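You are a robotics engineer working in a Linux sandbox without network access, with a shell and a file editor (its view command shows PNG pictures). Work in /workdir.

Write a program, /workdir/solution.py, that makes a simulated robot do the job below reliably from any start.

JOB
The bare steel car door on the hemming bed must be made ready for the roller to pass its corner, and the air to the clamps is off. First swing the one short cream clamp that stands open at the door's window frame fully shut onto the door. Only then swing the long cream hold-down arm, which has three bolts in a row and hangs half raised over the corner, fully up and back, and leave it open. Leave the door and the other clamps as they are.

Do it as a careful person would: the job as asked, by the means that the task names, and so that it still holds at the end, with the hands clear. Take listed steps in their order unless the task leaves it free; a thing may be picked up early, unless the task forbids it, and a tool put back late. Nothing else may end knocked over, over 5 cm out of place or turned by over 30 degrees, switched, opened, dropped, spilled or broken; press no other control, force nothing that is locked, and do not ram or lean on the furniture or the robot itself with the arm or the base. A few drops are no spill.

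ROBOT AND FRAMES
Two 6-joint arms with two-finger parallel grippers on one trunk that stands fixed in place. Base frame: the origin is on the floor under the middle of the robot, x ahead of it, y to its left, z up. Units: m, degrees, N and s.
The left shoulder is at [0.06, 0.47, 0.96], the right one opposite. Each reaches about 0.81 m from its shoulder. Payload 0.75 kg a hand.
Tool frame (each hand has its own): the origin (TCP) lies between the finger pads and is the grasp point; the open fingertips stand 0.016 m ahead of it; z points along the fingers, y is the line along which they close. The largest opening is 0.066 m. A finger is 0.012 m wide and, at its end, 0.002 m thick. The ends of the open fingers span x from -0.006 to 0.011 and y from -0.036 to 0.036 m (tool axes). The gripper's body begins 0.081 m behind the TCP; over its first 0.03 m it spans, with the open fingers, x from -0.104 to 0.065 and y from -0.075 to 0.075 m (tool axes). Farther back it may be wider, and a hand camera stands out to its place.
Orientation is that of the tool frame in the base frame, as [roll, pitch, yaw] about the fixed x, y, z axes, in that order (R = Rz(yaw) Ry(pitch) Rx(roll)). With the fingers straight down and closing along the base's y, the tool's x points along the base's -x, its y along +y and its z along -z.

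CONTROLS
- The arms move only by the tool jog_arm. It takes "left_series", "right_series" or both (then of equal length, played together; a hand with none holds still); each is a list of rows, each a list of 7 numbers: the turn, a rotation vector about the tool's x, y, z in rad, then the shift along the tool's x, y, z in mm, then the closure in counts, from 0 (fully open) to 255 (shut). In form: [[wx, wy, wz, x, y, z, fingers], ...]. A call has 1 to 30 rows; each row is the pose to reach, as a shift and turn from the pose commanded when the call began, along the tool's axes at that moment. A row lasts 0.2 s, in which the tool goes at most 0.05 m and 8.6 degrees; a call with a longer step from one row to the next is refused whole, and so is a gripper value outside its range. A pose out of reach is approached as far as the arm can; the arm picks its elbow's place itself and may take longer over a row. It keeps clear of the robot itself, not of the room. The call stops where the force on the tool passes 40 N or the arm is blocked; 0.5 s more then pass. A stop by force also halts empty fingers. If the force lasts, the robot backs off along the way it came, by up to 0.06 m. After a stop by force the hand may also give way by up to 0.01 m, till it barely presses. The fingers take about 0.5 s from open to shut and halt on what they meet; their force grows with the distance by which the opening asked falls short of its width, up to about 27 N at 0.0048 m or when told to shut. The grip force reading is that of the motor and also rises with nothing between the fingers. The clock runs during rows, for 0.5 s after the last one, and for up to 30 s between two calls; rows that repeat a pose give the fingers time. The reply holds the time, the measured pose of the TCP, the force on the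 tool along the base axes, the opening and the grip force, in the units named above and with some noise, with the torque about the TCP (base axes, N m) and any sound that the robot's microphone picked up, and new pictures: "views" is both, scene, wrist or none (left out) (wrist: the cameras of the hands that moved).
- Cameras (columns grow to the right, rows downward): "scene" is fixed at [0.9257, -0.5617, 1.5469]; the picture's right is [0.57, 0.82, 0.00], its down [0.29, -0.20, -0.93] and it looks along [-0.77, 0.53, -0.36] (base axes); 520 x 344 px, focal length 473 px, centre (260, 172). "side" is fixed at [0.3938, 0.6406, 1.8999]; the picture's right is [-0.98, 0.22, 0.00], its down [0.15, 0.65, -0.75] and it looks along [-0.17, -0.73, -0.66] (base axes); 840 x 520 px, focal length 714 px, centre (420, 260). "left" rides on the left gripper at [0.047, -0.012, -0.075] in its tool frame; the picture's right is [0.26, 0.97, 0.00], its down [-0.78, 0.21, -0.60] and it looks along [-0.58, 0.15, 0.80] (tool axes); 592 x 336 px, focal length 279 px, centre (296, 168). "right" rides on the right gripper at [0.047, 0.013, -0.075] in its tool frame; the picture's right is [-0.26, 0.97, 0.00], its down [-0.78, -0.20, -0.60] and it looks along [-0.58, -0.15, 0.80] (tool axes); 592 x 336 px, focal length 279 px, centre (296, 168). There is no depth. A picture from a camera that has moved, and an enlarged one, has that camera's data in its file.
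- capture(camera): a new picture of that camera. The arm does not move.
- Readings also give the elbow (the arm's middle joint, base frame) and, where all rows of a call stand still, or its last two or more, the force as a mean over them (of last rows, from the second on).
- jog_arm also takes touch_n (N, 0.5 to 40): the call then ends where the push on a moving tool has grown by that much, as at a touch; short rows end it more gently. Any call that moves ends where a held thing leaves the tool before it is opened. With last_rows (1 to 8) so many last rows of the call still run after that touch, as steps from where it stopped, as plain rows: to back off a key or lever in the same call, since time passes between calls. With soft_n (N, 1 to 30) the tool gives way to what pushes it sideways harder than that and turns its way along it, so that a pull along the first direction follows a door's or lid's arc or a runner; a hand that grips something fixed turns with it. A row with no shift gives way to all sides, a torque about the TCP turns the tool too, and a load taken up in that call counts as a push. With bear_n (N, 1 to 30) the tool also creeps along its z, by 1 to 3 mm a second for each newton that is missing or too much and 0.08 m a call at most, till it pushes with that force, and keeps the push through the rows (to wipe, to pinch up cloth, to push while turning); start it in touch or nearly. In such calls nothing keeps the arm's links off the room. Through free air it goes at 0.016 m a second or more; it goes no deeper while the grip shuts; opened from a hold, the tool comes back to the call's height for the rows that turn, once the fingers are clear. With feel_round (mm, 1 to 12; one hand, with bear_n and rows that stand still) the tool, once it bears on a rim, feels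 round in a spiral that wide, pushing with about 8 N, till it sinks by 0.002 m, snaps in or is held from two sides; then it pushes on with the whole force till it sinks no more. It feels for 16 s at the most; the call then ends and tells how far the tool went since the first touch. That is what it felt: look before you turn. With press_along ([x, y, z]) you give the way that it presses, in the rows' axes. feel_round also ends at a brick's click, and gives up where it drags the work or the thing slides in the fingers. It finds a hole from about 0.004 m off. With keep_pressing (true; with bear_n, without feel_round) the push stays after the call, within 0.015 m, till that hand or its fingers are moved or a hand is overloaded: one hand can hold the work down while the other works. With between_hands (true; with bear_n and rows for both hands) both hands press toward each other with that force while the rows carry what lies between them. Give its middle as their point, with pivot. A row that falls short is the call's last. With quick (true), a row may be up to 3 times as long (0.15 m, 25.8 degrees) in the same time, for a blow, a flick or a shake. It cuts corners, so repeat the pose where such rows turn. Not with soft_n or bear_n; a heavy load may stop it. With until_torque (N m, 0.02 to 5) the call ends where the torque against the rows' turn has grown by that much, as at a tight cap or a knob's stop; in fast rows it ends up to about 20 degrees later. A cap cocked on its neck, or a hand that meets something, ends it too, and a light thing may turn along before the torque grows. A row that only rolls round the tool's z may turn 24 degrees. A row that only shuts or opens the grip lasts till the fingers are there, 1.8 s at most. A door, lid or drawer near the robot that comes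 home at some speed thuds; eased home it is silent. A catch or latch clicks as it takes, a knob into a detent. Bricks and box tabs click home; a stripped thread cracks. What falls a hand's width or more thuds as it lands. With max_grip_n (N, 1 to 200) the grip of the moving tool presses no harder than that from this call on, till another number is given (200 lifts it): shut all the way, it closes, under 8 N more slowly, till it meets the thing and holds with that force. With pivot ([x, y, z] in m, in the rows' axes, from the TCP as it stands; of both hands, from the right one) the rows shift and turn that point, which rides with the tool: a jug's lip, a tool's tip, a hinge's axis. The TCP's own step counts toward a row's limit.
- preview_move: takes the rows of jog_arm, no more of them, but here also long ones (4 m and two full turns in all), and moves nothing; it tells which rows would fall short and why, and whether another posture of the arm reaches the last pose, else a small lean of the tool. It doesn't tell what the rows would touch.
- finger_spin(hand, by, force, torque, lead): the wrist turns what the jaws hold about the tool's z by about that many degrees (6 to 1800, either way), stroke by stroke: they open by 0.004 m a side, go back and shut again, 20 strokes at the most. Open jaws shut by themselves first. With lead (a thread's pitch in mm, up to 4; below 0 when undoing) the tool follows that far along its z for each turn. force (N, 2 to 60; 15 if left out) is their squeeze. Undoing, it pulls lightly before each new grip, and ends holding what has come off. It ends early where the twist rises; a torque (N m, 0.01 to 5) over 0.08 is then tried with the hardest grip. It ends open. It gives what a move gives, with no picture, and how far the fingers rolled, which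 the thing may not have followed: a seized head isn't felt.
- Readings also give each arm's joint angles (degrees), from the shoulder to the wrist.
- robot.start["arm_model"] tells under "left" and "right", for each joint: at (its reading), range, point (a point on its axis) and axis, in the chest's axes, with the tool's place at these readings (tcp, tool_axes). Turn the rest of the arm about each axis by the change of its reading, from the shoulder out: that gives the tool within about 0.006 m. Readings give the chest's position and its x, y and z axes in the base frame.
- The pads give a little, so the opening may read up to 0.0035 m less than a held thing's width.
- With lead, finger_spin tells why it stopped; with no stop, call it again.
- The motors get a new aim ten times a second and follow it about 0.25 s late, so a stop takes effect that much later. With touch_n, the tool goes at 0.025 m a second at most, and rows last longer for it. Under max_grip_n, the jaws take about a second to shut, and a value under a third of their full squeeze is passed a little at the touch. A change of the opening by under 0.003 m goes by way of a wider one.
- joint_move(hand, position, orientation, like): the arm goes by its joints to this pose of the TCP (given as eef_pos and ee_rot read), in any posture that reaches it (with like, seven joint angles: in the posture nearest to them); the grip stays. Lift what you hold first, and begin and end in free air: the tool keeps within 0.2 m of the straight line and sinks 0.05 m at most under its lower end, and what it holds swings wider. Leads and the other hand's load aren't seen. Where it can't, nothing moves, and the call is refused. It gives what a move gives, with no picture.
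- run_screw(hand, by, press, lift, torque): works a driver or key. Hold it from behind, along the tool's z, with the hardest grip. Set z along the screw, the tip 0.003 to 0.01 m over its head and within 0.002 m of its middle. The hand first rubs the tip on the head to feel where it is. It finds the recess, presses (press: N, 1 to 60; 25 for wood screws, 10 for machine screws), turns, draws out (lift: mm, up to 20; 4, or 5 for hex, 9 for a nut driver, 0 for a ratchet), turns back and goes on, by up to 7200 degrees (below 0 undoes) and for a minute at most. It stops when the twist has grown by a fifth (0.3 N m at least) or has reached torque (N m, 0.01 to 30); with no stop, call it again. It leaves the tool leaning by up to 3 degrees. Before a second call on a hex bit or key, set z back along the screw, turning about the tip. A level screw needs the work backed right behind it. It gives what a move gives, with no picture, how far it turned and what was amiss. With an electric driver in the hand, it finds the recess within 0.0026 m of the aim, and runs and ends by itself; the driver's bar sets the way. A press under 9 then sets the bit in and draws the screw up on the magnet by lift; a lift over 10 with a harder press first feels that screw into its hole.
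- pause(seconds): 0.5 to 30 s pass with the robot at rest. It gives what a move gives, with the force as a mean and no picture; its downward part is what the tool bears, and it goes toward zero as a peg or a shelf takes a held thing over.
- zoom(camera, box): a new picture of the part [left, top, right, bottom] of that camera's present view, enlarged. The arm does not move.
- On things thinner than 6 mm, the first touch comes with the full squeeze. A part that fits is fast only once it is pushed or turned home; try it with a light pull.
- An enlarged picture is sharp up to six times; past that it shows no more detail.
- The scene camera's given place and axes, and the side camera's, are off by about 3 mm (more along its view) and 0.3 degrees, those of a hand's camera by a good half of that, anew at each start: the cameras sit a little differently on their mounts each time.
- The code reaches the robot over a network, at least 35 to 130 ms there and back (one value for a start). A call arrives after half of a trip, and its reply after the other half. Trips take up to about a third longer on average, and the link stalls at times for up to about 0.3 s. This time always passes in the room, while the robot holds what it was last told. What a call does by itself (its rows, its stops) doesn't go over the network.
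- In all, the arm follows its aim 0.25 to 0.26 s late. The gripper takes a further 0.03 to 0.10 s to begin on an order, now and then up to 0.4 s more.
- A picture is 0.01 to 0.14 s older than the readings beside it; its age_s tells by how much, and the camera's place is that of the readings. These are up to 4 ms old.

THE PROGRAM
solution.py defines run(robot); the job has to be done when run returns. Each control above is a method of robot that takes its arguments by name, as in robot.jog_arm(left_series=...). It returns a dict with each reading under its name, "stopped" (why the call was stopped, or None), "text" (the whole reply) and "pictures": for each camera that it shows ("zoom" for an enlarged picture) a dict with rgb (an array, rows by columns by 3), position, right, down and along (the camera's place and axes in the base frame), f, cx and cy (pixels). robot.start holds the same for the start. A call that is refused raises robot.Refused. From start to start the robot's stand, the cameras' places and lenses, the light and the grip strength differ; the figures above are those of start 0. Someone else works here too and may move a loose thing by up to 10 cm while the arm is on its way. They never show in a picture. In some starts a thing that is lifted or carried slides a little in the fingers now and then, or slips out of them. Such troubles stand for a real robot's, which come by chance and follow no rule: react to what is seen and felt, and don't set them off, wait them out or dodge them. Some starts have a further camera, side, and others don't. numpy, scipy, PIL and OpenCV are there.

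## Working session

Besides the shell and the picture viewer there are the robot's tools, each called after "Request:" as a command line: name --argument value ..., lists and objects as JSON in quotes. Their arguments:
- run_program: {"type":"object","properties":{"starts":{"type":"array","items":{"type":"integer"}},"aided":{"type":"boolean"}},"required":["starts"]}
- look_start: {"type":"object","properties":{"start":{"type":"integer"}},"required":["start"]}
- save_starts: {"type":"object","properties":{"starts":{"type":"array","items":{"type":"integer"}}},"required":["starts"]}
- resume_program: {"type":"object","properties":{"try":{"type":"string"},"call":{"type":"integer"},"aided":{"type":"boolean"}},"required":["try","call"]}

Start 0 reads:
time: 0.0
left_eef_pos: [0.3002, 0.4703, 1.1585]
left_ee_rot: [180.0, -0.3, 180.0]
left_contact_force: [0.9, -0.1, 0.1]
left_ft_torque: [0.0, 0.05, -0.01]
left_grip_width: 0.0657
left_grasp_force: 0.0
left_joint angles: [-0.1, -19.3, 0.0, 90.8, 0.0, 108.9, -0.1]
left_elbow: [0.0165, 0.4715, 1.2635]
right_eef_pos: [0.3008, -0.4697, 1.1584]
right_ee_rot: [179.9, -0.3, -179.8]
right_contact_force: [0.0, -0.1, 0.1]
right_ft_torque: [-0.03, -0.04, 0.0]
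right_grip_width: 0.0659
right_grasp_force: 0.2
right_joint angles: [0.1, -19.2, 0.0, 90.7, 0.1, 108.9, -0.2]
right_elbow: [0.0179, -0.4685, 1.2634]
chest position: [-0.0, -0.0001, 0.96]
chest axes: [[1.0, 0.0, 0.0], [0.0, 1.0, 0.0], [0.0, 0.0, 1.0]]
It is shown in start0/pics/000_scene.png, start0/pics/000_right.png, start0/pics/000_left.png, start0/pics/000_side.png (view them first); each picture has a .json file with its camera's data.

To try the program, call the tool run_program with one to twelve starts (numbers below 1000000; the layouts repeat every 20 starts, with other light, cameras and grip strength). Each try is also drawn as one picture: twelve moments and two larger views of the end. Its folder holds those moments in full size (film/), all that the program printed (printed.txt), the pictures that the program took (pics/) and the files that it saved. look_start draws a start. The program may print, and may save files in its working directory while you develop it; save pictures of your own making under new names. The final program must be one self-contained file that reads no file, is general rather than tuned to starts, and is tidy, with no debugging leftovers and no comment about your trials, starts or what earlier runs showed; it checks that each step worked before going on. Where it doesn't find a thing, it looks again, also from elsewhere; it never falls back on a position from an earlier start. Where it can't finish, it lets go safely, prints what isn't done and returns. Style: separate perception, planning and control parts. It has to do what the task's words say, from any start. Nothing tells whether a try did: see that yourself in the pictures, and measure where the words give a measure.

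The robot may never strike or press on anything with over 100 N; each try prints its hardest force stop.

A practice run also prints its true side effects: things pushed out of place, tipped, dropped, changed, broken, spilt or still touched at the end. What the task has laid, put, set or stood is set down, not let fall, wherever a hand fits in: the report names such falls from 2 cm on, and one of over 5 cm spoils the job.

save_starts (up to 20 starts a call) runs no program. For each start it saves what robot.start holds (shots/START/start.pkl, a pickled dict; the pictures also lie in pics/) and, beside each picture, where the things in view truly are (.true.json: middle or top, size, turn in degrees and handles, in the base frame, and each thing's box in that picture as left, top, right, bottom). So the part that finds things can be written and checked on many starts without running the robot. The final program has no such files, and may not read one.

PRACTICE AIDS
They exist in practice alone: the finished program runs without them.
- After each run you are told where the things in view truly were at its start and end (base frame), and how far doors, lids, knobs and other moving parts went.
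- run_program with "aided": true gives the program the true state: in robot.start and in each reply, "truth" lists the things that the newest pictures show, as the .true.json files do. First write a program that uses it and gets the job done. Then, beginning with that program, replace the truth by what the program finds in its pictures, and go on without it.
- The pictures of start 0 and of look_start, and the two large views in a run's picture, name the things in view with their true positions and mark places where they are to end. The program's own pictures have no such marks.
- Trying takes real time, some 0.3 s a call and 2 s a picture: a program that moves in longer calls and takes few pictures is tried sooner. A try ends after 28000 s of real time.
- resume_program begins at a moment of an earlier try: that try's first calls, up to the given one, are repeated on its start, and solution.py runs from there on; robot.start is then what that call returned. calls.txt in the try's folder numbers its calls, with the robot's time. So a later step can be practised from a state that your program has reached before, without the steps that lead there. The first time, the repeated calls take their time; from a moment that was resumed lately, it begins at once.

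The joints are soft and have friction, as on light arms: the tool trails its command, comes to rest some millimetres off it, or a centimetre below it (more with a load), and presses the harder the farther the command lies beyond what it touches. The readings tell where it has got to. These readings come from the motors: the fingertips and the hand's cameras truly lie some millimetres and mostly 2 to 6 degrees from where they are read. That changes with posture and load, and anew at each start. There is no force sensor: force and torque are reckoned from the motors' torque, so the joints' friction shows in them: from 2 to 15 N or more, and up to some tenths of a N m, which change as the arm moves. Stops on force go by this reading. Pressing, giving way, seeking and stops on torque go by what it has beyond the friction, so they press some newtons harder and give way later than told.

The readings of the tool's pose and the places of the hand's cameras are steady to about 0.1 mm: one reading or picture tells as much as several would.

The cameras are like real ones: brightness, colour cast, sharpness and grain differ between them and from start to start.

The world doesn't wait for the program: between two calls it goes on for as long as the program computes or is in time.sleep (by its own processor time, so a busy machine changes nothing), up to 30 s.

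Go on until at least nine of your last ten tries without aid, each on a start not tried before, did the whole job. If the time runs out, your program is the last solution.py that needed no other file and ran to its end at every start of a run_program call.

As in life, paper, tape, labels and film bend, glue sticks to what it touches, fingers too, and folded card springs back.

```bash
cd /workdir; ls -laR . | head -60; nproc; free -g; python3 -c "import sys, numpy, scipy, cv2, PIL; print(sys.version, numpy.__version__, scipy.__version__, cv2.__version__, PIL.__version__)"; pip list 2>/dev/null | head -80
```

```text
.:
total 16
drwxr-xr-x  4 agent agent 4096 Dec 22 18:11 .
drwxr-xr-x 22 root  root  4096 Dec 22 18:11 ..
drwxr-xr-x  2 agent agent 4096 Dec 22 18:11 pics
drwxr-xr-x  3 agent agent 4096 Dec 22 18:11 start0

./pics:
total 8
drwxr-xr-x 2 agent agent 4096 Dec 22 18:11 .
drwxr-xr-x 4 agent agent 4096 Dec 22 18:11 ..

./start0:
total 12
drwxr-xr-x 3 agent agent 4096 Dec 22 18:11 .
drwxr-xr-x 4 agent agent 4096 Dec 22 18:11 ..
drwxr-xr-x 2 agent agent 4096 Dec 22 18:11 pics

./start0/pics:
total 1432
drwxr-xr-x 2 agent agent   4096 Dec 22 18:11 .
drwxr-xr-x 3 agent agent   4096 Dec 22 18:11 ..
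-rw-r--r-- 1 agent agent    198 Jan  1  1970 000_left.json
-rw-r--r-- 1 agent agent 286234 Jan  1  1970 000_left.png
-rw-r--r-- 1 agent agent    201 Jan  1  1970 000_right.json
-rw-r--r-- 1 agent agent 285437 Jan  1  1970 000_right.png
-rw-r--r-- 1 agent agent    197 Jan  1  1970 000_scene.json
-rw-r--r-- 1 agent agent 285989 Jan  1  1970 000_scene.png
-rw-r--r-- 1 agent agent    197 Jan  1  1970 000_side.json
-rw-r--r-- 1 agent agent 577561 Jan  1  1970 000_side.png
2
               total        used        free      shared  buff/cache   available
Mem:               3           0           3           0           0           3
Swap:              0           0           0
3.13.15 (main, Aug  5 2026, 12:25:43) [GCC 15.3.0] 2.3.5 1.16.1 4.12.0 12.3.0
```

View /workdir/start0/pics/000_scene.png

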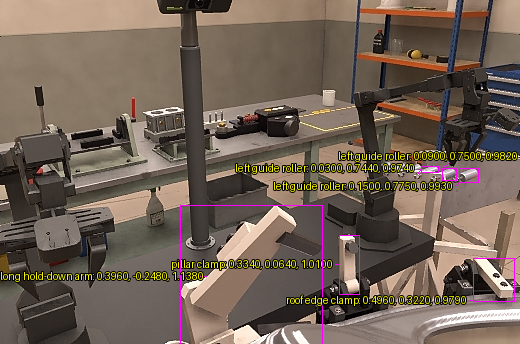

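View /workdir/start0/pics/000_side.png

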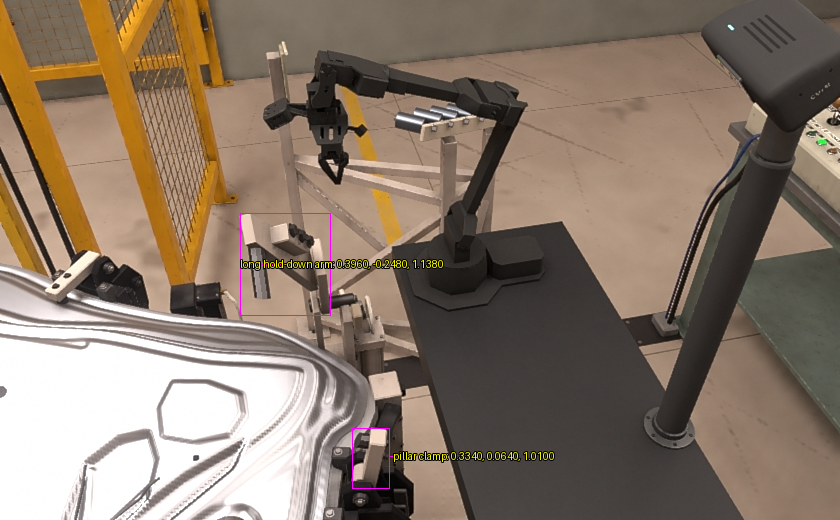

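View /workdir/start0/pics/000_right.png

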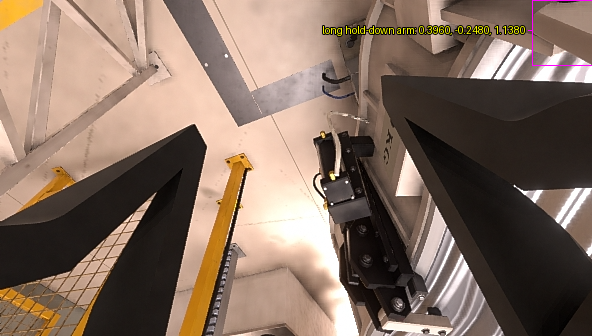

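View /workdir/start0/pics/000_left.png

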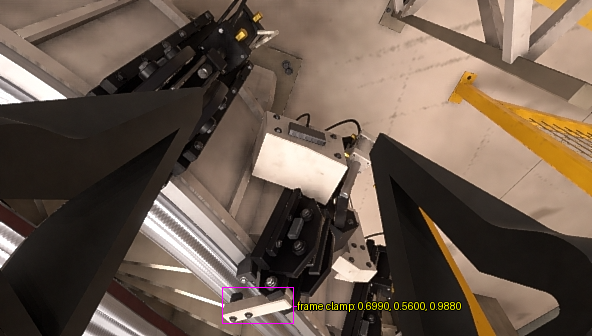

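Request:
save_starts --starts '[0,1,2,3,4,5,6,7,8,9,10,11,12,13,14,15,16,17,18,19]'

```text
shots/0: start.pkl, pics/000_scene.true.json, pics/000_right.true.json, pics/000_left.true.json, pics/000_side.true.json
shots/1: start.pkl, pics/000_scene.true.json, pics/000_right.true.json, pics/000_left.true.json, pics/000_side.true.json
shots/2: start.pkl, pics/000_scene.true.json, pics/000_right.true.json, pics/000_left.true.json, pics/000_side.true.json
shots/3: start.pkl, pics/000_scene.true.json, pics/000_right.true.json, pics/000_left.true.json, pics/000_side.true.json
shots/4: start.pkl, pics/000_scene.true.json, pics/000_right.true.json, pics/000_left.true.json, pics/000_side.true.json
shots/5: start.pkl, pics/000_scene.true.json, pics/000_right.true.json, pics/000_left.true.json, pics/000_side.true.json
shots/6: start.pkl, pics/000_scene.true.json, pics/000_right.true.json, pics/000_left.true.json, pics/000_side.true.json
shots/7: start.pkl, pics/000_scene.true.json, pics/000_right.true.json, pics/000_left.true.json, pics/000_side.true.json
shots/8: start.pkl, pics/000_scene.true.json, pics/000_right.true.json, pics/000_left.true.json, pics/000_side.true.json
shots/9: start.pkl, pics/000_scene.true.json, pics/000_right.true.json, pics/000_left.true.json, pics/000_side.true.json
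shots/10: start.pkl, pics/000_scene.true.json, pics/000_right.true.json, pics/000_left.true.json, pics/000_side.true.json
shots/11: start.pkl, pics/000_scene.true.json, pics/000_right.true.json, pics/000_left.true.json, pics/000_side.true.json
shots/12: start.pkl, pics/000_scene.true.json, pics/000_right.true.json, pics/000_left.true.json, pics/000_side.true.json
shots/13: start.pkl, pics/000_scene.true.json, pics/000_right.true.json, pics/000_left.true.json, pics/000_side.true.json
shots/14: start.pkl, pics/000_scene.true.json, pics/000_right.true.json, pics/000_left.true.json, pics/000_side.true.json
shots/15: start.pkl, pics/000_scene.true.json, pics/000_right.true.json, pics/000_left.true.json, pics/000_side.true.json
shots/16: start.pkl, pics/000_scene.true.json, pics/000_right.true.json, pics/000_left.true.json, pics/000_side.true.json
shots/17: start.pkl, pics/000_scene.true.json, pics/000_right.true.json, pics/000_left.true.json, pics/000_side.true.json
shots/18: start.pkl, pics/000_scene.true.json, pics/000_right.true.json, pics/000_left.true.json, pics/000_side.true.json
shots/19: start.pkl, pics/000_scene.true.json, pics/000_right.true.json, pics/000_left.true.json, pics/000_side.true.json
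```

```bash
cd /workdir; cat start0/pics/*.json; ls -R shots | head -40
```

```text
{"position": [0.2544, 0.4573, 1.2337], "right": [-0.2562, 0.9666, 0.0004], "down": [0.7787, 0.2062, 0.5925], "along": [0.5726, 0.1521, -0.8056], "f": 278.7, "cx": 296.0, "cy": 168.0, "age_s": 0.039}{"position": [0.2545, -0.4575, 1.2341], "right": [0.2527, 0.9675, -0.0008], "down": [0.7794, -0.2031, 0.5926], "along": [0.5732, -0.1504, -0.8054], "f": 278.7, "cx": 296.0, "cy": 168.0, "age_s": 0.039}{"position": [0.9257, -0.5617, 1.5469], "right": [0.5694, 0.8221, 0.0], "down": [0.2947, -0.2041, -0.9335], "along": [-0.7674, 0.5315, -0.3585], "f": 472.6, "cx": 260.0, "cy": 172.0, "age_s": 0.04}{"position": [0.3938, 0.6406, 1.8999], "right": [-0.9754, 0.2204, 0.0], "down": [0.1459, 0.6458, -0.7494], "along": [-0.1652, -0.731, -0.6621], "f": 714.3, "cx": 420.0, "cy": 260.0, "age_s": 0.046}shots:
0
1
10
11
12
13
14
15
16
17
18
19
2
3
4
5
6
7
8
9

shots/0:
pics
start.pkl

shots/0/pics:
000_left.json
000_left.png
000_left.true.json
000_right.json
000_right.png
000_right.true.json
000_scene.json
000_scene.png
000_scene.true.json
000_side.json
000_side.png
000_side.true.json
```

```bash
cd /workdir; for c in scene side left right; do echo $c; cat shots/0/pics/000_$c.true.json; echo; done; python3 -c "
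import pickle
s=pickle.load(open('shots/0/start.pkl','rb'))
for k,v in s.items():
    if k=='pictures':
        for c,p in v.items(): print(c,{a:(b if a!='rgb' else b.shape) for a,b in p.items()})
    else: print(k, repr(v))
"
```

```text
scene
{"time_s": 0.0, "things": [{"name": "pillar clamp", "centre": [0.334, 0.064, 1.01], "handles": [[0.323, 0.066, 1.044]], "moves": "turns", "axis": [-0.25, -0.97, 0.0], "pivot": [0.347, 0.06, 0.972], "now": 100.0, "shut_open": [0.0, 100.0], "box": [339, 235, 359, 294]}, {"name": "long hold-down arm", "centre": [0.396, -0.248, 1.138], "handles": [[0.405, -0.257, 1.171]], "moves": "turns", "axis": [1.0, 0.0, 0.0], "pivot": [0.35, -0.277, 1.004], "now": 56.0, "shut_open": [0.0, 95.0], "box": [180, 205, 322, 344]}, {"name": "roof edge clamp", "centre": [0.496, 0.322, 0.979], "handles": [[0.527, 0.303, 0.984]], "moves": "turns", "axis": [-0.54, -0.84, 0.0], "pivot": [0.463, 0.343, 0.973], "now": -0.2, "shut_open": [0.0, 100.0], "box": [473, 258, 514, 301]}, {"name": "left guide roller", "centre": [0.15, 0.775, 0.993], "moves": "turns", "axis": [-0.24, -0.95, -0.19], "pivot": [0.15, 0.775, 0.993], "now": -0.0, "shut_open": [0.0, 360.0], "box": [459, 168, 478, 182]}, {"name": "left guide roller", "centre": [0.09, 0.75, 0.982], "moves": "turns", "axis": [-0.24, -0.95, -0.19], "pivot": [0.09, 0.75, 0.982], "now": 0.0, "shut_open": [0.0, 360.0], "box": [442, 168, 456, 180]}, {"name": "left guide roller", "centre": [0.03, 0.744, 0.974], "moves": "turns", "axis": [-0.24, -0.95, -0.19], "pivot": [0.03, 0.744, 0.974], "now": 0.0, "shut_open": [0.0, 360.0], "box": [421, 166, 438, 172]}, {"name": "frame clamp", "centre": [0.699, 0.56, 0.988], "handles": [[0.724, 0.535, 0.993]], "moves": "turns", "axis": [-0.7, -0.71, 0.0], "pivot": [0.671, 0.588,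 0.982], "now": -0.2, "shut_open": [0.0, 100.0]}]}
side
{"time_s": 0.0, "things": [{"name": "pillar clamp", "centre": [0.334, 0.064, 1.01], "handles": [[0.323, 0.066, 1.044]], "moves": "turns", "axis": [-0.25, -0.97, 0.0], "pivot": [0.347, 0.06, 0.972], "now": 100.0, "shut_open": [0.0, 100.0], "box": [352, 428, 389, 488]}, {"name": "long hold-down arm", "centre": [0.396, -0.248, 1.138], "handles": [[0.405, -0.257, 1.171]], "moves": "turns", "axis": [1.0, 0.0, 0.0], "pivot": [0.35, -0.277, 1.004], "now": 56.0, "shut_open": [0.0, 95.0], "box": [240, 213, 330, 315]}, {"name": "roof edge clamp", "centre": [0.496, 0.322, 0.979], "handles": [[0.527, 0.303, 0.984]], "moves": "turns", "axis": [-0.54, -0.84, 0.0], "pivot": [0.463, 0.343, 0.973], "now": -0.2, "shut_open": [0.0, 100.0]}, {"name": "left guide roller", "centre": [0.15, 0.775, 0.993], "moves": "turns", "axis": [-0.24, -0.95, -0.19], "pivot": [0.15, 0.775, 0.993], "now": -0.0, "shut_open": [0.0, 360.0]}, {"name": "left guide roller", "centre": [0.09, 0.75, 0.982], "moves": "turns", "axis": [-0.24, -0.95, -0.19], "pivot": [0.09, 0.75, 0.982], "now": 0.0, "shut_open": [0.0, 360.0]}, {"name": "left guide roller", "centre": [0.03, 0.744, 0.974], "moves": "turns", "axis": [-0.24, -0.95, -0.19], "pivot": [0.03, 0.744, 0.974], "now": 0.0, "shut_open": [0.0, 360.0]}, {"name": "frame clamp", "centre": [0.699, 0.56, 0.988], "handles": [[0.724, 0.535, 0.993]], "moves": "turns", "axis": [-0.7, -0.71, 0.0], "pivot": [0.671, 0.588, 0.982], "now": -0.2, "shut_open": [0.0, 100.0]}]}
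left
{"time_s": 0.0, "things": [{"name": "pillar clamp", "centre": [0.334, 0.064, 1.01], "handles": [[0.323, 0.066, 1.044]], "moves": "turns", "axis": [-0.25, -0.97, 0.0], "pivot": [0.347, 0.06, 0.972], "now": 100.0, "shut_open": [0.0, 100.0]}, {"name": "long hold-down arm", "centre": [0.396, -0.248, 1.138], "handles": [[0.405, -0.257, 1.171]], "moves": "turns", "axis": [1.0, 0.0, 0.0], "pivot": [0.35, -0.277, 1.004], "now": 56.0, "shut_open": [0.0, 95.0]}, {"name": "roof edge clamp", "centre": [0.496, 0.322, 0.979], "handles": [[0.527, 0.303, 0.984]], "moves": "turns", "axis": [-0.54, -0.84, 0.0], "pivot": [0.463, 0.343, 0.973], "now": -0.2, "shut_open": [0.0, 100.0]}, {"name": "left guide roller", "centre": [0.15, 0.775, 0.993], "moves": "turns", "axis": [-0.24, -0.95, -0.19], "pivot": [0.15, 0.775, 0.993], "now": -0.0, "shut_open": [0.0, 360.0]}, {"name": "left guide roller", "centre": [0.09, 0.75, 0.982], "moves": "turns", "axis": [-0.24, -0.95, -0.19], "pivot": [0.09, 0.75, 0.982], "now": 0.0, "shut_open": [0.0, 360.0]}, {"name": "left guide roller", "centre": [0.03, 0.744, 0.974], "moves": "turns", "axis": [-0.24, -0.95, -0.19], "pivot": [0.03, 0.744, 0.974], "now": 0.0, "shut_open": [0.0, 360.0]}, {"name": "frame clamp", "centre": [0.699, 0.56, 0.988], "handles": [[0.724, 0.535, 0.993]], "moves": "turns", "axis": [-0.7, -0.71, 0.0], "pivot": [0.671, 0.588, 0.982], "now": -0.2, "shut_open": [0.0, 100.0], "box": [222, 287, 293, 323]}]}
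right
{"time_s": 0.0, "things": [{"name": "pillar clamp", "centre": [0.334, 0.064, 1.01], "handles": [[0.323, 0.066, 1.044]], "moves": "turns", "axis": [-0.25, -0.97, 0.0], "pivot": [0.347, 0.06, 0.972], "now": 100.0, "shut_open": [0.0, 100.0]}, {"name": "long hold-down arm", "centre": [0.396, -0.248, 1.138], "handles": [[0.405, -0.257, 1.171]], "moves": "turns", "axis": [1.0, 0.0, 0.0], "pivot": [0.35, -0.277, 1.004], "now": 56.0, "shut_open": [0.0, 95.0], "box": [532, 0, 592, 65]}, {"name": "roof edge clamp", "centre": [0.496, 0.322, 0.979], "handles": [[0.527, 0.303, 0.984]], "moves": "turns", "axis": [-0.54, -0.84, 0.0], "pivot": [0.463, 0.343, 0.973], "now": -0.2, "shut_open": [0.0, 100.0]}, {"name": "left guide roller", "centre": [0.15, 0.775, 0.993], "moves": "turns", "axis": [-0.24, -0.95, -0.19], "pivot": [0.15, 0.775, 0.993], "now": -0.0, "shut_open": [0.0, 360.0]}, {"name": "left guide roller", "centre": [0.09, 0.75, 0.982], "moves": "turns", "axis": [-0.24, -0.95, -0.19], "pivot": [0.09, 0.75, 0.982], "now": 0.0, "shut_open": [0.0, 360.0]}, {"name": "left guide roller", "centre": [0.03, 0.744, 0.974], "moves": "turns", "axis": [-0.24, -0.95, -0.19], "pivot": [0.03, 0.744, 0.974], "now": 0.0, "shut_open": [0.0, 360.0]}, {"name": "frame clamp", "centre": [0.699, 0.56, 0.988], "handles": [[0.724, 0.535, 0.993]], "moves": "turns", "axis": [-0.7, -0.71, 0.0], "pivot": [0.671, 0.588, 0.982], "now": -0.2, "shut_open": [0.0, 100.0]}]}
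stopped None
text 'time: 0.0\nleft_eef_pos: [0.3002, 0.4703, 1.1585]\nleft_ee_rot: [180.0, -0.3, 180.0]\nleft_contact_force: [0.9, -0.1, 0.1]\nleft_ft_torque: [0.0, 0.05, -0.01]\nleft_grip_width: 0.0657\nleft_grasp_force: 0.0\nleft_joint angles: [-0.1, -19.3, 0.0, 90.8, 0.0, 108.9, -0.1]\nleft_elbow: [0.0165, 0.4715, 1.2635]\nright_eef_pos: [0.3008, -0.4697, 1.1584]\nright_ee_rot: [179.9, -0.3, -179.8]\nright_contact_force: [0.0, -0.1, 0.1]\nright_ft_torque: [-0.03, -0.04, 0.0]\nright_grip_width: 0.0659\nright_grasp_force: 0.2\nright_joint angles: [0.1, -19.2, 0.0, 90.7, 0.1, 108.9, -0.2]\nright_elbow: [0.0179, -0.4685, 1.2634]\nchest position: [-0.0, -0.0001, 0.96]\nchest axes: [[1.0, 0.0, 0.0], [0.0, 1.0, 0.0], [0.0, 0.0, 1.0]]'
time 0.0
left_eef_pos [0.3002, 0.4703, 1.1585]
left_ee_rot [180.0, -0.3, 180.0]
left_contact_force [0.9, -0.1, 0.1]
left_ft_torque [0.0, 0.05, -0.01]
left_grip_width 0.0657
left_grasp_force 0.0
left_joint angles [-0.1, -19.3, 0.0, 90.8, 0.0, 108.9, -0.1]
left_elbow [0.0165, 0.4715, 1.2635]
right_eef_pos [0.3008, -0.4697, 1.1584]
right_ee_rot [179.9, -0.3, -179.8]
right_contact_force [0.0, -0.1, 0.1]
right_ft_torque [-0.03, -0.04, 0.0]
right_grip_width 0.0659
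right_grasp_force 0.2
right_joint angles [0.1, -19.2, 0.0, 90.7, 0.1, 108.9, -0.2]
right_elbow [0.0179, -0.4685, 1.2634]
chest position [-0.0, -0.0001, 0.96]
chest axes [[1.0, 0.0, 0.0], [0.0, 1.0, 0.0], [0.0, 0.0, 1.0]]
scene {'position': array([ 0.9257, -0.5617,  1.5469]), 'right': array([0.5694, 0.8221, 0.    ]), 'down': array([ 0.2947, -0.2041, -0.9335]), 'along': array([-0.7674,  0.5315, -0.3585]), 'f': 472.6, 'cx': 260.0, 'cy': 172.0, 'age_s': 0.04, 'rgb': (344, 520, 3)}
right {'position': array([ 0.2545, -0.4575,  1.2341]), 'right': array([ 2.527e-01,  9.675e-01, -8.000e-04]), 'down': array([ 0.7794, -0.2031,  0.5926]), 'along': array([ 0.5732, -0.1504, -0.8054]), 'f': 278.7, 'cx': 296.0, 'cy': 168.0, 'age_s': 0.039, 'rgb': (336, 592, 3)}
left {'position': array([0.2544, 0.4573, 1.2337]), 'right': array([-2.562e-01,  9.666e-01,  4.000e-04]), 'down': array([0.7787, 0.2062, 0.5925]), 'along': array([ 0.5726,  0.1521, -0.8056]), 'f': 278.7, 'cx': 296.0, 'cy': 168.0, 'age_s': 0.039, 'rgb': (336, 592, 3)}
side {'position': array([0.3938, 0.6406, 1.8999]), 'right': array([-0.9754,  0.2204,  0.    ]), 'down': array([ 0.1459,  0.6458, -0.7494]), 'along': array([-0.1652, -0.731 , -0.6621]), 'f': 714.3, 'cx': 420.0, 'cy': 260.0, 'age_s': 0.046, 'rgb': (520, 840, 3)}
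arm_model {'left': {'at': [-0.05, -19.32, 0.0, 90.8, 0.04, 108.88, -0.05], 'range': [[-175.0, 175.0], [-104.0, 70.0], [0.0, 0.0], [2.0, 178.0], [-175.0, 175.0], [-105.0, 126.0], [-175.0, 175.0]], 'point': [[0.06, 0.47, -0.048], [0.06, 0.47, 0.0], [0.06, 0.47, 0.0], [0.0169, 0.47, 0.3028], [0.2066, 0.4701, 0.3664], [0.3014, 0.4702, 0.3981], [0.3007, 0.4702, 0.2934]], 'axis': [[0.0, 0.0, -1.0], [-0.0009, 1.0, 0.0], [0.0, 0.0, 0.0], [-0.0009, 1.0, 0.0], [-0.9482, -0.0009, -0.3178], [-0.0007, 1.0, -0.0006], [0.0061, 0.0006, 1.0]], 'slides': [False, False, False, False, False, False, False], 'tcp': [0.3002, 0.4701, 0.1984], 'tool_axes': [[-1.0, -0.0006, 0.0053], [-0.0006, 1.0, -0.0006], [-0.0053, -0.0006, -1.0]]}, 'right': {'at': [0.06, -19.24, 0.0, 90.71, 0.05, 108.88, -0.19], 'range': [[-175.0, 175.0], [-104.0, 70.0], [0.0, 0.0], [2.0, 178.0], [-175.0, 175.0], [-105.0, 126.0], [-175.0, 175.0]], 'point': [[0.06, -0.47, -0.0481], [0.06, -0.47, 0.0], [0.06, -0.47, 0.0], [0.0173, -0.47, 0.3029], [0.207, -0.4699, 0.3664], [0.3018, -0.4698, 0.3982], [0.3012, -0.4697, 0.2935]], 'axis': [[0.0, 0.0, 1.0], [-0.001, 1.0, 0.0], [0.0, 0.0, 0.0], [-0.001, 1.0, 0.0], [0.9481, 0.0009, 0.3178], [-0.0013, 1.0, 0.0009], [-0.0061, 0.0009, -1.0]], 'slides': [False, False, False, False, False, False, False], 'tcp': [0.3006, -0.4696, 0.1985], 'tool_axes': [[-1.0, -0.0038, 0.0053], [-0.0038, 1.0, 0.0009], [-0.0053, 0.0009, -1.0]]}}
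```

```bash
cd /workdir; cat > /tmp/tab.py <<'E'
import pickle, json, numpy as np, os
for i in range(20):
    s=pickle.load(open(f'shots/{i}/start.pkl','rb'))
    t=json.load(open(f'shots/{i}/pics/000_scene.true.json'))['things']
    print('---',i,[k for k in s if k in('scene','side','left','right')], s['left_eef_pos'], s['right_eef_pos'], 'scene',s['scene']['position'],s['scene']['along'],s['scene']['f'], 'side', s['side']['position'] if 'side' in s else None)
    for x in t:
        if 'roller' in x['name']: continue
        print('   ',x['name'],'piv',x['pivot'],'ax',x['axis'],'now',x['now'],x['shut_open'],'h',x['handles'],x.get('box'))
E
python3 /tmp/tab.py
cat > /tmp/mont.py <<'E'
import pickle, numpy as np, cv2
for cam,cols in (('scene',4),('side',3)):
    ims=[]
    for i in range(20):
        s=pickle.load(open(f'shots/{i}/start.pkl','rb'))
        im=s[cam]['rgb'][:,:,::-1].copy()
        cv2.putText(im,str(i),(5,25),0,0.9,(0,255,0),2)
        ims.append(im)
    while len(ims)%cols: ims.append(ims[0]*0)
    M=np.vstack([np.hstack(ims[i:i+cols]) for i in range(0,len(ims),cols)])
    cv2.imwrite(f'/tmp/m_{cam}.png',M if cam=='scene' else cv2.resize(M,None,fx=.6,fy=.6,interpolation=cv2.INTER_AREA))
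E
python3 /tmp/mont.py
```

```text
Traceback (most recent call last):
  File "/tmp/tab.py", line 5, in <module>
    print('---',i,[k for k in s if k in('scene','side','left','right')], s['left_eef_pos'], s['right_eef_pos'], 'scene',s['scene']['position'],s['scene']['along'],s['scene']['f'], 'side', s['side']['position'] if 'side' in s else None)
                                                                                                                        ~^^^^^^^^^
KeyError: 'scene'
Traceback (most recent call last):
  File "/tmp/mont.py", line 6, in <module>
    im=s[cam]['rgb'][:,:,::-1].copy()
       ~^^^^^
KeyError: 'scene'
```

```bash
cd /workdir; sed -i "s/s\['scene'\]/s['pictures']['scene']/g; s/s\['side'\]/s['pictures']['side']/g; s/'side' in s else/'side' in s['pictures'] else/; s/for k in s if/for k in s['pictures'] if/" /tmp/tab.py; python3 /tmp/tab.py
sed -i "s/im=s\[cam\]/if cam not in s['pictures']: continue\n        im=s['pictures'][cam]/" /tmp/mont.py; python3 /tmp/mont.py
```

```text
--- 0 ['scene', 'right', 'left', 'side'] [0.3002, 0.4703, 1.1585] [0.3008, -0.4697, 1.1584] scene [ 0.9257 -0.5617  1.5469] [-0.7674  0.5315 -0.3585] 472.6 side [0.3938 0.6406 1.8999]
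    pillar clamp piv [0.347, 0.06, 0.972] ax [-0.25, -0.97, 0.0] now 100.0 [0.0, 100.0] h [[0.323, 0.066, 1.044]] [339, 235, 359, 294]
    long hold-down arm piv [0.35, -0.277, 1.004] ax [1.0, 0.0, 0.0] now 56.0 [0.0, 95.0] h [[0.405, -0.257, 1.171]] [180, 205, 322, 344]
    roof edge clamp piv [0.463, 0.343, 0.973] ax [-0.54, -0.84, 0.0] now -0.2 [0.0, 100.0] h [[0.527, 0.303, 0.984]] [473, 258, 514, 301]
    frame clamp piv [0.671, 0.588, 0.982] ax [-0.7, -0.71, 0.0] now -0.2 [0.0, 100.0] h [[0.724, 0.535, 0.993]] None
--- 1 ['scene', 'right', 'left', 'side'] [0.3003, 0.4706, 1.1578] [0.3004, -0.4695, 1.1583] scene [ 1.1726 -0.1099  1.5271] [-0.9353  0.0929 -0.3416] 423.2 side [0.1648 0.7601 1.7538]
    pillar clamp piv [0.397, 0.11, 0.972] ax [-0.25, -0.97, 0.0] now 100.0 [0.0, 100.0] h [[0.373, 0.116, 1.044]] [318, 236, 333, 292]
    long hold-down arm piv [0.4, -0.227, 1.004] ax [1.0, 0.0, 0.0] now 56.0 [0.0, 95.0] h [[0.455, -0.207, 1.171]] [142, 180, 243, 284]
    roof edge clamp piv [0.513, 0.393, 0.973] ax [-0.54, -0.84, 0.0] now -0.2 [0.0, 100.0] h [[0.577, 0.353, 0.984]] [466, 297, 485, 344]
--- 2 ['scene', 'right', 'left', 'side'] [0.3004, 0.4697, 1.1576] [0.3004, -0.4704, 1.1583] scene [ 1.0574 -0.4121  1.436 ] [-0.8989  0.3798 -0.2186] 431.2 side [-0.2171 -0.6076  1.7683]
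    pillar clamp piv [0.347, 0.11, 0.972] ax [-0.25, -0.97, 0.0] now 100.0 [0.0, 100.0] h [[0.323, 0.116, 1.044]] [344, 244, 361, 301]
    long hold-down arm piv [0.35, -0.227, 1.004] ax [1.0, 0.0, 0.0] now 56.0 [0.0, 95.0] h [[0.405, -0.207, 1.171]] [179, 183, 305, 321]
    roof edge clamp piv [0.463, 0.393, 0.973] ax [-0.54, -0.84, 0.0] now -0.2 [0.0, 100.0] h [[0.527, 0.353, 0.984]] [485, 282, 520, 324]
--- 3 ['scene', 'right', 'left', 'side'] [0.2999, 0.4695, 1.1578] [0.3006, -0.4704, 1.1584] scene [ 1.084  -0.2612  1.559 ] [-0.8952  0.2338 -0.3794] 418.4 side [-0.3203 -0.5458  1.7306]
    pillar clamp piv [0.347, 0.06, 0.972] ax [-0.25, -0.97, 0.0] now 100.0 [0.0, 100.0] h [[0.323, 0.066, 1.044]] [306, 232, 320, 285]
    long hold-down arm piv [0.35, -0.277, 1.004] ax [1.0, 0.0, 0.0] now 56.0 [0.0, 95.0] h [[0.405, -0.257, 1.171]] [134, 190, 242, 297]
    roof edge clamp piv [0.463, 0.343, 0.973] ax [-0.54, -0.84, 0.0] now -0.2 [0.0, 100.0] h [[0.527, 0.303, 0.984]] [444, 279, 466, 327]
    frame clamp piv [0.671, 0.588, 0.982] ax [-0.7, -0.71, 0.0] now -0.2 [0.0, 100.0] h [[0.724, 0.535, 0.993]] None
--- 4 ['scene', 'right', 'left', 'side'] [0.3004, 0.47, 1.1581] [0.3003, -0.4697, 1.1586] scene [ 1.1473 -0.3441  1.3835] [-0.9405  0.3007 -0.1584] 433.7 side [0.3215 0.6685 1.8825]
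    pillar clamp piv [0.397, 0.11, 0.972] ax [-0.25, -0.97, 0.0] now 100.0 [0.0, 100.0] h [[0.373, 0.116, 1.044]] [349, 251, 367, 310]
    long hold-down arm piv [0.4, -0.227, 1.004] ax [1.0, 0.0, 0.0] now 56.0 [0.0, 95.0] h [[0.455, -0.207, 1.171]] [173, 176, 297, 319]
    roof edge clamp piv [0.513, 0.393, 0.973] ax [-0.54, -0.84, 0.0] now -0.2 [0.0, 100.0] h [[0.577, 0.353, 0.984]] [503, 296, 520, 337]
--- 5 ['scene', 'right', 'left', 'side'] [0.3004, 0.4693, 1.1582] [0.3007, -0.4698, 1.1588] scene [ 0.9219 -0.5616  1.5481] [-0.769   0.5343 -0.3509] 472.6 side [0.6663 0.7076 2.2212]
    pillar clamp piv [0.347, 0.11, 0.972] ax [-0.25, -0.97, 0.0] now 100.0 [0.0, 100.0] h [[0.323, 0.116, 1.044]] [352, 234, 372, 292]
    long hold-down arm piv [0.35, -0.227, 1.004] ax [1.0, 0.0, 0.0] now 56.0 [0.0, 95.0] h [[0.405, -0.207, 1.171]] [204, 203, 342, 344]
    roof edge clamp piv [0.463, 0.393, 0.973] ax [-0.54, -0.84, 0.0] now -0.2 [0.0, 100.0] h [[0.527, 0.353, 0.984]] [482, 258, 520, 300]
--- 6 ['scene', 'right', 'left', 'side'] [0.3003, 0.4704, 1.1579] [0.3007, -0.4697, 1.1581] scene [ 1.159  -0.1291  1.3909] [-0.9778  0.113  -0.1765] 398.8 side [0.2214 0.6304 1.9221]
    pillar clamp piv [0.347, 0.06, 0.972] ax [-0.25, -0.97, 0.0] now 100.0 [0.0, 100.0] h [[0.323, 0.066, 1.044]] [298, 245, 312, 302]
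    long hold-down arm piv [0.35, -0.277, 1.004] ax [1.0, 0.0, 0.0] now 56.0 [0.0, 95.0] h [[0.405, -0.257, 1.171]] [122, 173, 220, 291]
    roof edge clamp piv [0.463, 0.343, 0.973] ax [-0.54, -0.84, 0.0] now -0.2 [0.0, 100.0] h [[0.527, 0.303, 0.984]] [446, 301, 464, 344]
    frame clamp piv [0.671, 0.588, 0.982] ax [-0.7, -0.71, 0.0] now -0.2 [0.0, 100.0] h [[0.724, 0.535, 0.993]] None
--- 7 ['scene', 'right', 'left', 'side'] [0.3002, 0.4706, 1.1579] [0.3003, -0.4701, 1.1581] scene [-0.2497  0.6747  1.5703] [ 0.6749 -0.6441 -0.36  ] 467.9 side [0.7199 0.5997 1.8109]
    pillar clamp piv [0.397, 0.11, 0.972] ax [-0.25, -0.97, 0.0] now 100.0 [0.0, 100.0] h [[0.373, 0.116, 1.044]] [235, 249, 255, 301]
    long hold-down arm piv [0.4, -0.227, 1.004] ax [1.0, 0.0, 0.0] now 56.0 [0.0, 95.0] h [[0.455, -0.207, 1.171]] [268, 124, 349, 229]
    roof edge clamp piv [0.513, 0.393, 0.973] ax [-0.54, -0.84, 0.0] now -0.2 [0.0, 100.0] h [[0.577, 0.353, 0.984]] [85, 283, 107, 331]
--- 8 ['scene', 'right', 'left', 'side'] [0.3001, 0.4705, 1.1577] [0.3003, -0.4698, 1.1589] scene [ 1.3796 -0.5396  1.5052] [-0.8946  0.3893 -0.2195] 472.6 side [0.2357 0.7204 1.8304]
    pillar clamp piv [0.347, 0.11, 0.972] ax [-0.25, -0.97, 0.0] now 100.0 [0.0, 100.0] h [[0.323, 0.116, 1.044]] [320, 226, 334, 271]
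    long hold-down arm piv [0.35, -0.227, 1.004] ax [1.0, 0.0, 0.0] now 56.0 [0.0, 95.0] h [[0.405, -0.207, 1.171]] [191, 176, 285, 281]
    roof edge clamp piv [0.463, 0.393, 0.973] ax [-0.54, -0.84, 0.0] now -0.2 [0.0, 100.0] h [[0.527, 0.353, 0.984]] [433, 256, 453, 285]
--- 9 ['scene', 'right', 'left', 'side'] [0.3005, 0.4697, 1.1582] [0.3006, -0.4703, 1.1577] scene [ 1.4957 -0.1965  1.6367] [-0.9309  0.1356 -0.3391] 472.6 side [0.8606 0.6147 2.2092]
    pillar clamp piv [0.397, 0.11, 0.972] ax [-0.25, -0.97, 0.0] now 100.0 [0.0, 100.0] h [[0.373, 0.116, 1.044]] [307, 219, 319, 263]
    long hold-down arm piv [0.4, -0.227, 1.004] ax [1.0, 0.0, 0.0] now 56.0 [0.0, 95.0] h [[0.455, -0.207, 1.171]] [168, 174, 250, 261]
    roof edge clamp piv [0.513, 0.393, 0.973] ax [-0.54, -0.84, 0.0] now -0.2 [0.0, 100.0] h [[0.577, 0.353, 0.984]] [419, 263, 436, 298]
--- 10 ['scene', 'right', 'left', 'side'] [0.3001, 0.4699, 1.1583] [0.3003, -0.4702, 1.1587] scene [ 1.1537 -0.1055  1.4151] [-0.9739  0.0948 -0.206 ] 398.4 side [-0.5056 -0.7921  1.9035]
    pillar clamp piv [0.347, 0.11, 0.972] ax [-0.25, -0.97, 0.0] now 100.0 [0.0, 100.0] h [[0.323, 0.116, 1.044]] [317, 242, 331, 297]
    long hold-down arm piv [0.35, -0.227, 1.004] ax [1.0, 0.0, 0.0] now 56.0 [0.0, 95.0] h [[0.405, -0.207, 1.171]] [146, 173, 243, 287]
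    roof edge clamp piv [0.463, 0.393, 0.973] ax [-0.54, -0.84, 0.0] now -0.2 [0.0, 100.0] h [[0.527, 0.353, 0.984]] [466, 299, 484, 344]
--- 11 ['scene', 'right', 'left', 'side'] [0.3004, 0.4703, 1.1576] [0.3006, -0.47, 1.1581] scene [ 1.088  -0.4573  1.401 ] [-0.8956  0.4092 -0.1745] 454.4 side [ 0.1035 -0.6609  1.8623]
    pillar clamp piv [0.397, 0.11, 0.972] ax [-0.25, -0.97, 0.0] now 100.0 [0.0, 100.0] h [[0.373, 0.116, 1.044]] [364, 250, 384, 311]
    long hold-down arm piv [0.4, -0.227, 1.004] ax [1.0, 0.0, 0.0] now 56.0 [0.0, 95.0] h [[0.455, -0.207, 1.171]] [194, 180, 329, 332]
    roof edge clamp piv [0.513, 0.393, 0.973] ax [-0.54, -0.84, 0.0] now -0.2 [0.0, 100.0] h [[0.577, 0.353, 0.984]] [514, 288, 520, 307]
--- 12 ['scene', 'right', 'left', 'side'] [0.3003, 0.4699, 1.1574] [0.3008, -0.4701, 1.1584] scene [-0.3841 -0.657   1.4435] [ 0.7739  0.6054 -0.1857] 472.6 side [-0.4316  0.886   1.8734]
    pillar clamp piv [0.347, 0.11, 0.972] ax [-0.25, -0.97, 0.0] now 100.0 [0.0, 100.0] h [[0.323, 0.116, 1.044]] [174, 244, 196, 295]
    long hold-down arm piv [0.35, -0.227, 1.004] ax [1.0, 0.0, 0.0] now 56.0 [0.0, 95.0] h [[0.405, -0.207, 1.171]] [281, 167, 337, 268]
    roof edge clamp piv [0.463, 0.393, 0.973] ax [-0.54, -0.84, 0.0] now -0.2 [0.0, 100.0] h [[0.527, 0.353, 0.984]] [147, 235, 190, 248]
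--- 13 ['scene', 'right', 'left', 'side'] [0.3005, 0.4703, 1.1577] [0.3005, -0.4696, 1.1583] scene [-0.7014 -0.7324  1.5482] [ 0.8233  0.5256 -0.2144] 472.6 side [0.0851 1.0021 1.9935]
    pillar clamp piv [0.397, 0.11, 0.972] ax [-0.25, -0.97, 0.0] now 100.0 [0.0, 100.0] h [[0.373, 0.116, 1.044]] [208, 228, 224, 267]
    long hold-down arm piv [0.4, -0.227, 1.004] ax [1.0, 0.0, 0.0] now 56.0 [0.0, 95.0] h [[0.455, -0.207, 1.171]] [289, 169, 337, 279]
    roof edge clamp piv [0.513, 0.393, 0.973] ax [-0.54, -0.84, 0.0] now -0.2 [0.0, 100.0] h [[0.577, 0.353, 0.984]] [173, 222, 207, 235]
--- 14 ['scene', 'right', 'left', 'side'] [0.3002, 0.4696, 1.1581] [0.3004, -0.4693, 1.1586] scene [ 1.2709 -0.6915  1.5794] [-0.8153  0.5061 -0.2812] 472.6 side [0.7162 0.7633 2.1562]
    pillar clamp piv [0.347, 0.11, 0.972] ax [-0.25, -0.97, 0.0] now 100.0 [0.0, 100.0] h [[0.323, 0.116, 1.044]] [319, 220, 334, 264]
    long hold-down arm piv [0.35, -0.227, 1.004] ax [1.0, 0.0, 0.0] now 56.0 [0.0, 95.0] h [[0.405, -0.207, 1.171]] [204, 182, 299, 286]
    roof edge clamp piv [0.463, 0.393, 0.973] ax [-0.54, -0.84, 0.0] now -0.2 [0.0, 100.0] h [[0.527, 0.353, 0.984]] [423, 243, 447, 271]
--- 15 ['scene', 'right', 'left', 'side'] [0.3004, 0.4708, 1.1579] [0.3004, -0.4708, 1.1585] scene [0.6105 0.8313 1.5025] [-0.3655 -0.8704 -0.3299] 426.3 side [-0.1138 -0.6808  1.717 ]
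    pillar clamp piv [0.397, 0.11, 0.972] ax [-0.25, -0.97, 0.0] now 100.0 [0.0, 100.0] h [[0.373, 0.116, 1.044]] [212, 249, 239, 299]
    long hold-down arm piv [0.4, -0.227, 1.004] ax [1.0, 0.0, 0.0] now 56.0 [0.0, 95.0] h [[0.455, -0.207, 1.171]] [130, 131, 182, 226]
    roof edge clamp piv [0.513, 0.393, 0.973] ax [-0.54, -0.84, 0.0] now -0.2 [0.0, 100.0] h [[0.577, 0.353, 0.984]] None
--- 16 ['scene', 'right', 'left', 'side'] [0.3004, 0.4703, 1.158] [0.3006, -0.4701, 1.1584] scene [-0.2649  0.6991  1.572 ] [ 0.6588 -0.665  -0.3517] 472.6 side [ 0.1422 -0.7165  1.8194]
    pillar clamp piv [0.347, 0.11, 0.972] ax [-0.25, -0.97, 0.0] now 100.0 [0.0, 100.0] h [[0.323, 0.116, 1.044]] [245, 254, 266, 304]
    long hold-down arm piv [0.35, -0.227, 1.004] ax [1.0, 0.0, 0.0] now 56.0 [0.0, 95.0] h [[0.405, -0.207, 1.171]] [276, 126, 357, 235]
    roof edge clamp piv [0.463, 0.393, 0.973] ax [-0.54, -0.84, 0.0] now -0.2 [0.0, 100.0] h [[0.527, 0.353, 0.984]] [93, 291, 113, 341]
--- 17 ['scene', 'right', 'left', 'side'] [0.3003, 0.4703, 1.158] [0.3005, -0.4698, 1.1582] scene [-0.3869 -0.6197  1.5199] [ 0.7746  0.5689 -0.2765] 472.6 side [0.6793 0.5415 1.8624]
    pillar clamp piv [0.347, 0.11, 0.972] ax [-0.25, -0.97, 0.0] now 100.0 [0.0, 100.0] h [[0.323, 0.116, 1.044]] [179, 234, 201, 282]
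    long hold-down arm piv [0.35, -0.227, 1.004] ax [1.0, 0.0, 0.0] now 56.0 [0.0, 95.0] h [[0.405, -0.207, 1.171]] [284, 161, 349, 304]
    roof edge clamp piv [0.463, 0.393, 0.973] ax [-0.54, -0.84, 0.0] now -0.2 [0.0, 100.0] h [[0.527, 0.353, 0.984]] [148, 217, 190, 232]
--- 18 ['scene', 'right', 'left', 'side'] [0.3006, 0.4703, 1.1578] [0.3005, -0.4697, 1.1583] scene [1.163  0.0104 1.4029] [-0.9806 -0.0103 -0.1955] 396.2 side [-0.2381 -0.5943  1.7675]
    pillar clamp piv [0.347, 0.11, 0.972] ax [-0.25, -0.97, 0.0] now 100.0 [0.0, 100.0] h [[0.323, 0.116, 1.044]] [300, 241, 316, 298]
    long hold-down arm piv [0.35, -0.227, 1.004] ax [1.0, 0.0, 0.0] now 56.0 [0.0, 95.0] h [[0.405, -0.207, 1.171]] [130, 167, 217, 274]
    roof edge clamp piv [0.463, 0.393, 0.973] ax [-0.54, -0.84, 0.0] now -0.2 [0.0, 100.0] h [[0.527, 0.353, 0.984]] [442, 307, 468, 344]
--- 19 ['scene', 'right', 'left', 'side'] [0.3008, 0.4703, 1.1581] [0.3006, -0.4702, 1.1581] scene [ 1.3744 -0.4795  1.6102] [-0.8848  0.3457 -0.3123] 472.6 side [-0.1571 -0.6903  1.7126]
    pillar clamp piv [0.347, 0.11, 0.972] ax [-0.25, -0.97, 0.0] now 100.0 [0.0, 100.0] h [[0.323, 0.116, 1.044]] [320, 223, 333, 267]
    long hold-down arm piv [0.35, -0.227, 1.004] ax [1.0, 0.0, 0.0] now 56.0 [0.0, 95.0] h [[0.405, -0.207, 1.171]] [189, 183, 281, 280]
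    roof edge clamp piv [0.463, 0.393, 0.973] ax [-0.54, -0.84, 0.0] now -0.2 [0.0, 100.0] h [[0.527, 0.353, 0.984]] [433, 254, 451, 286]
```

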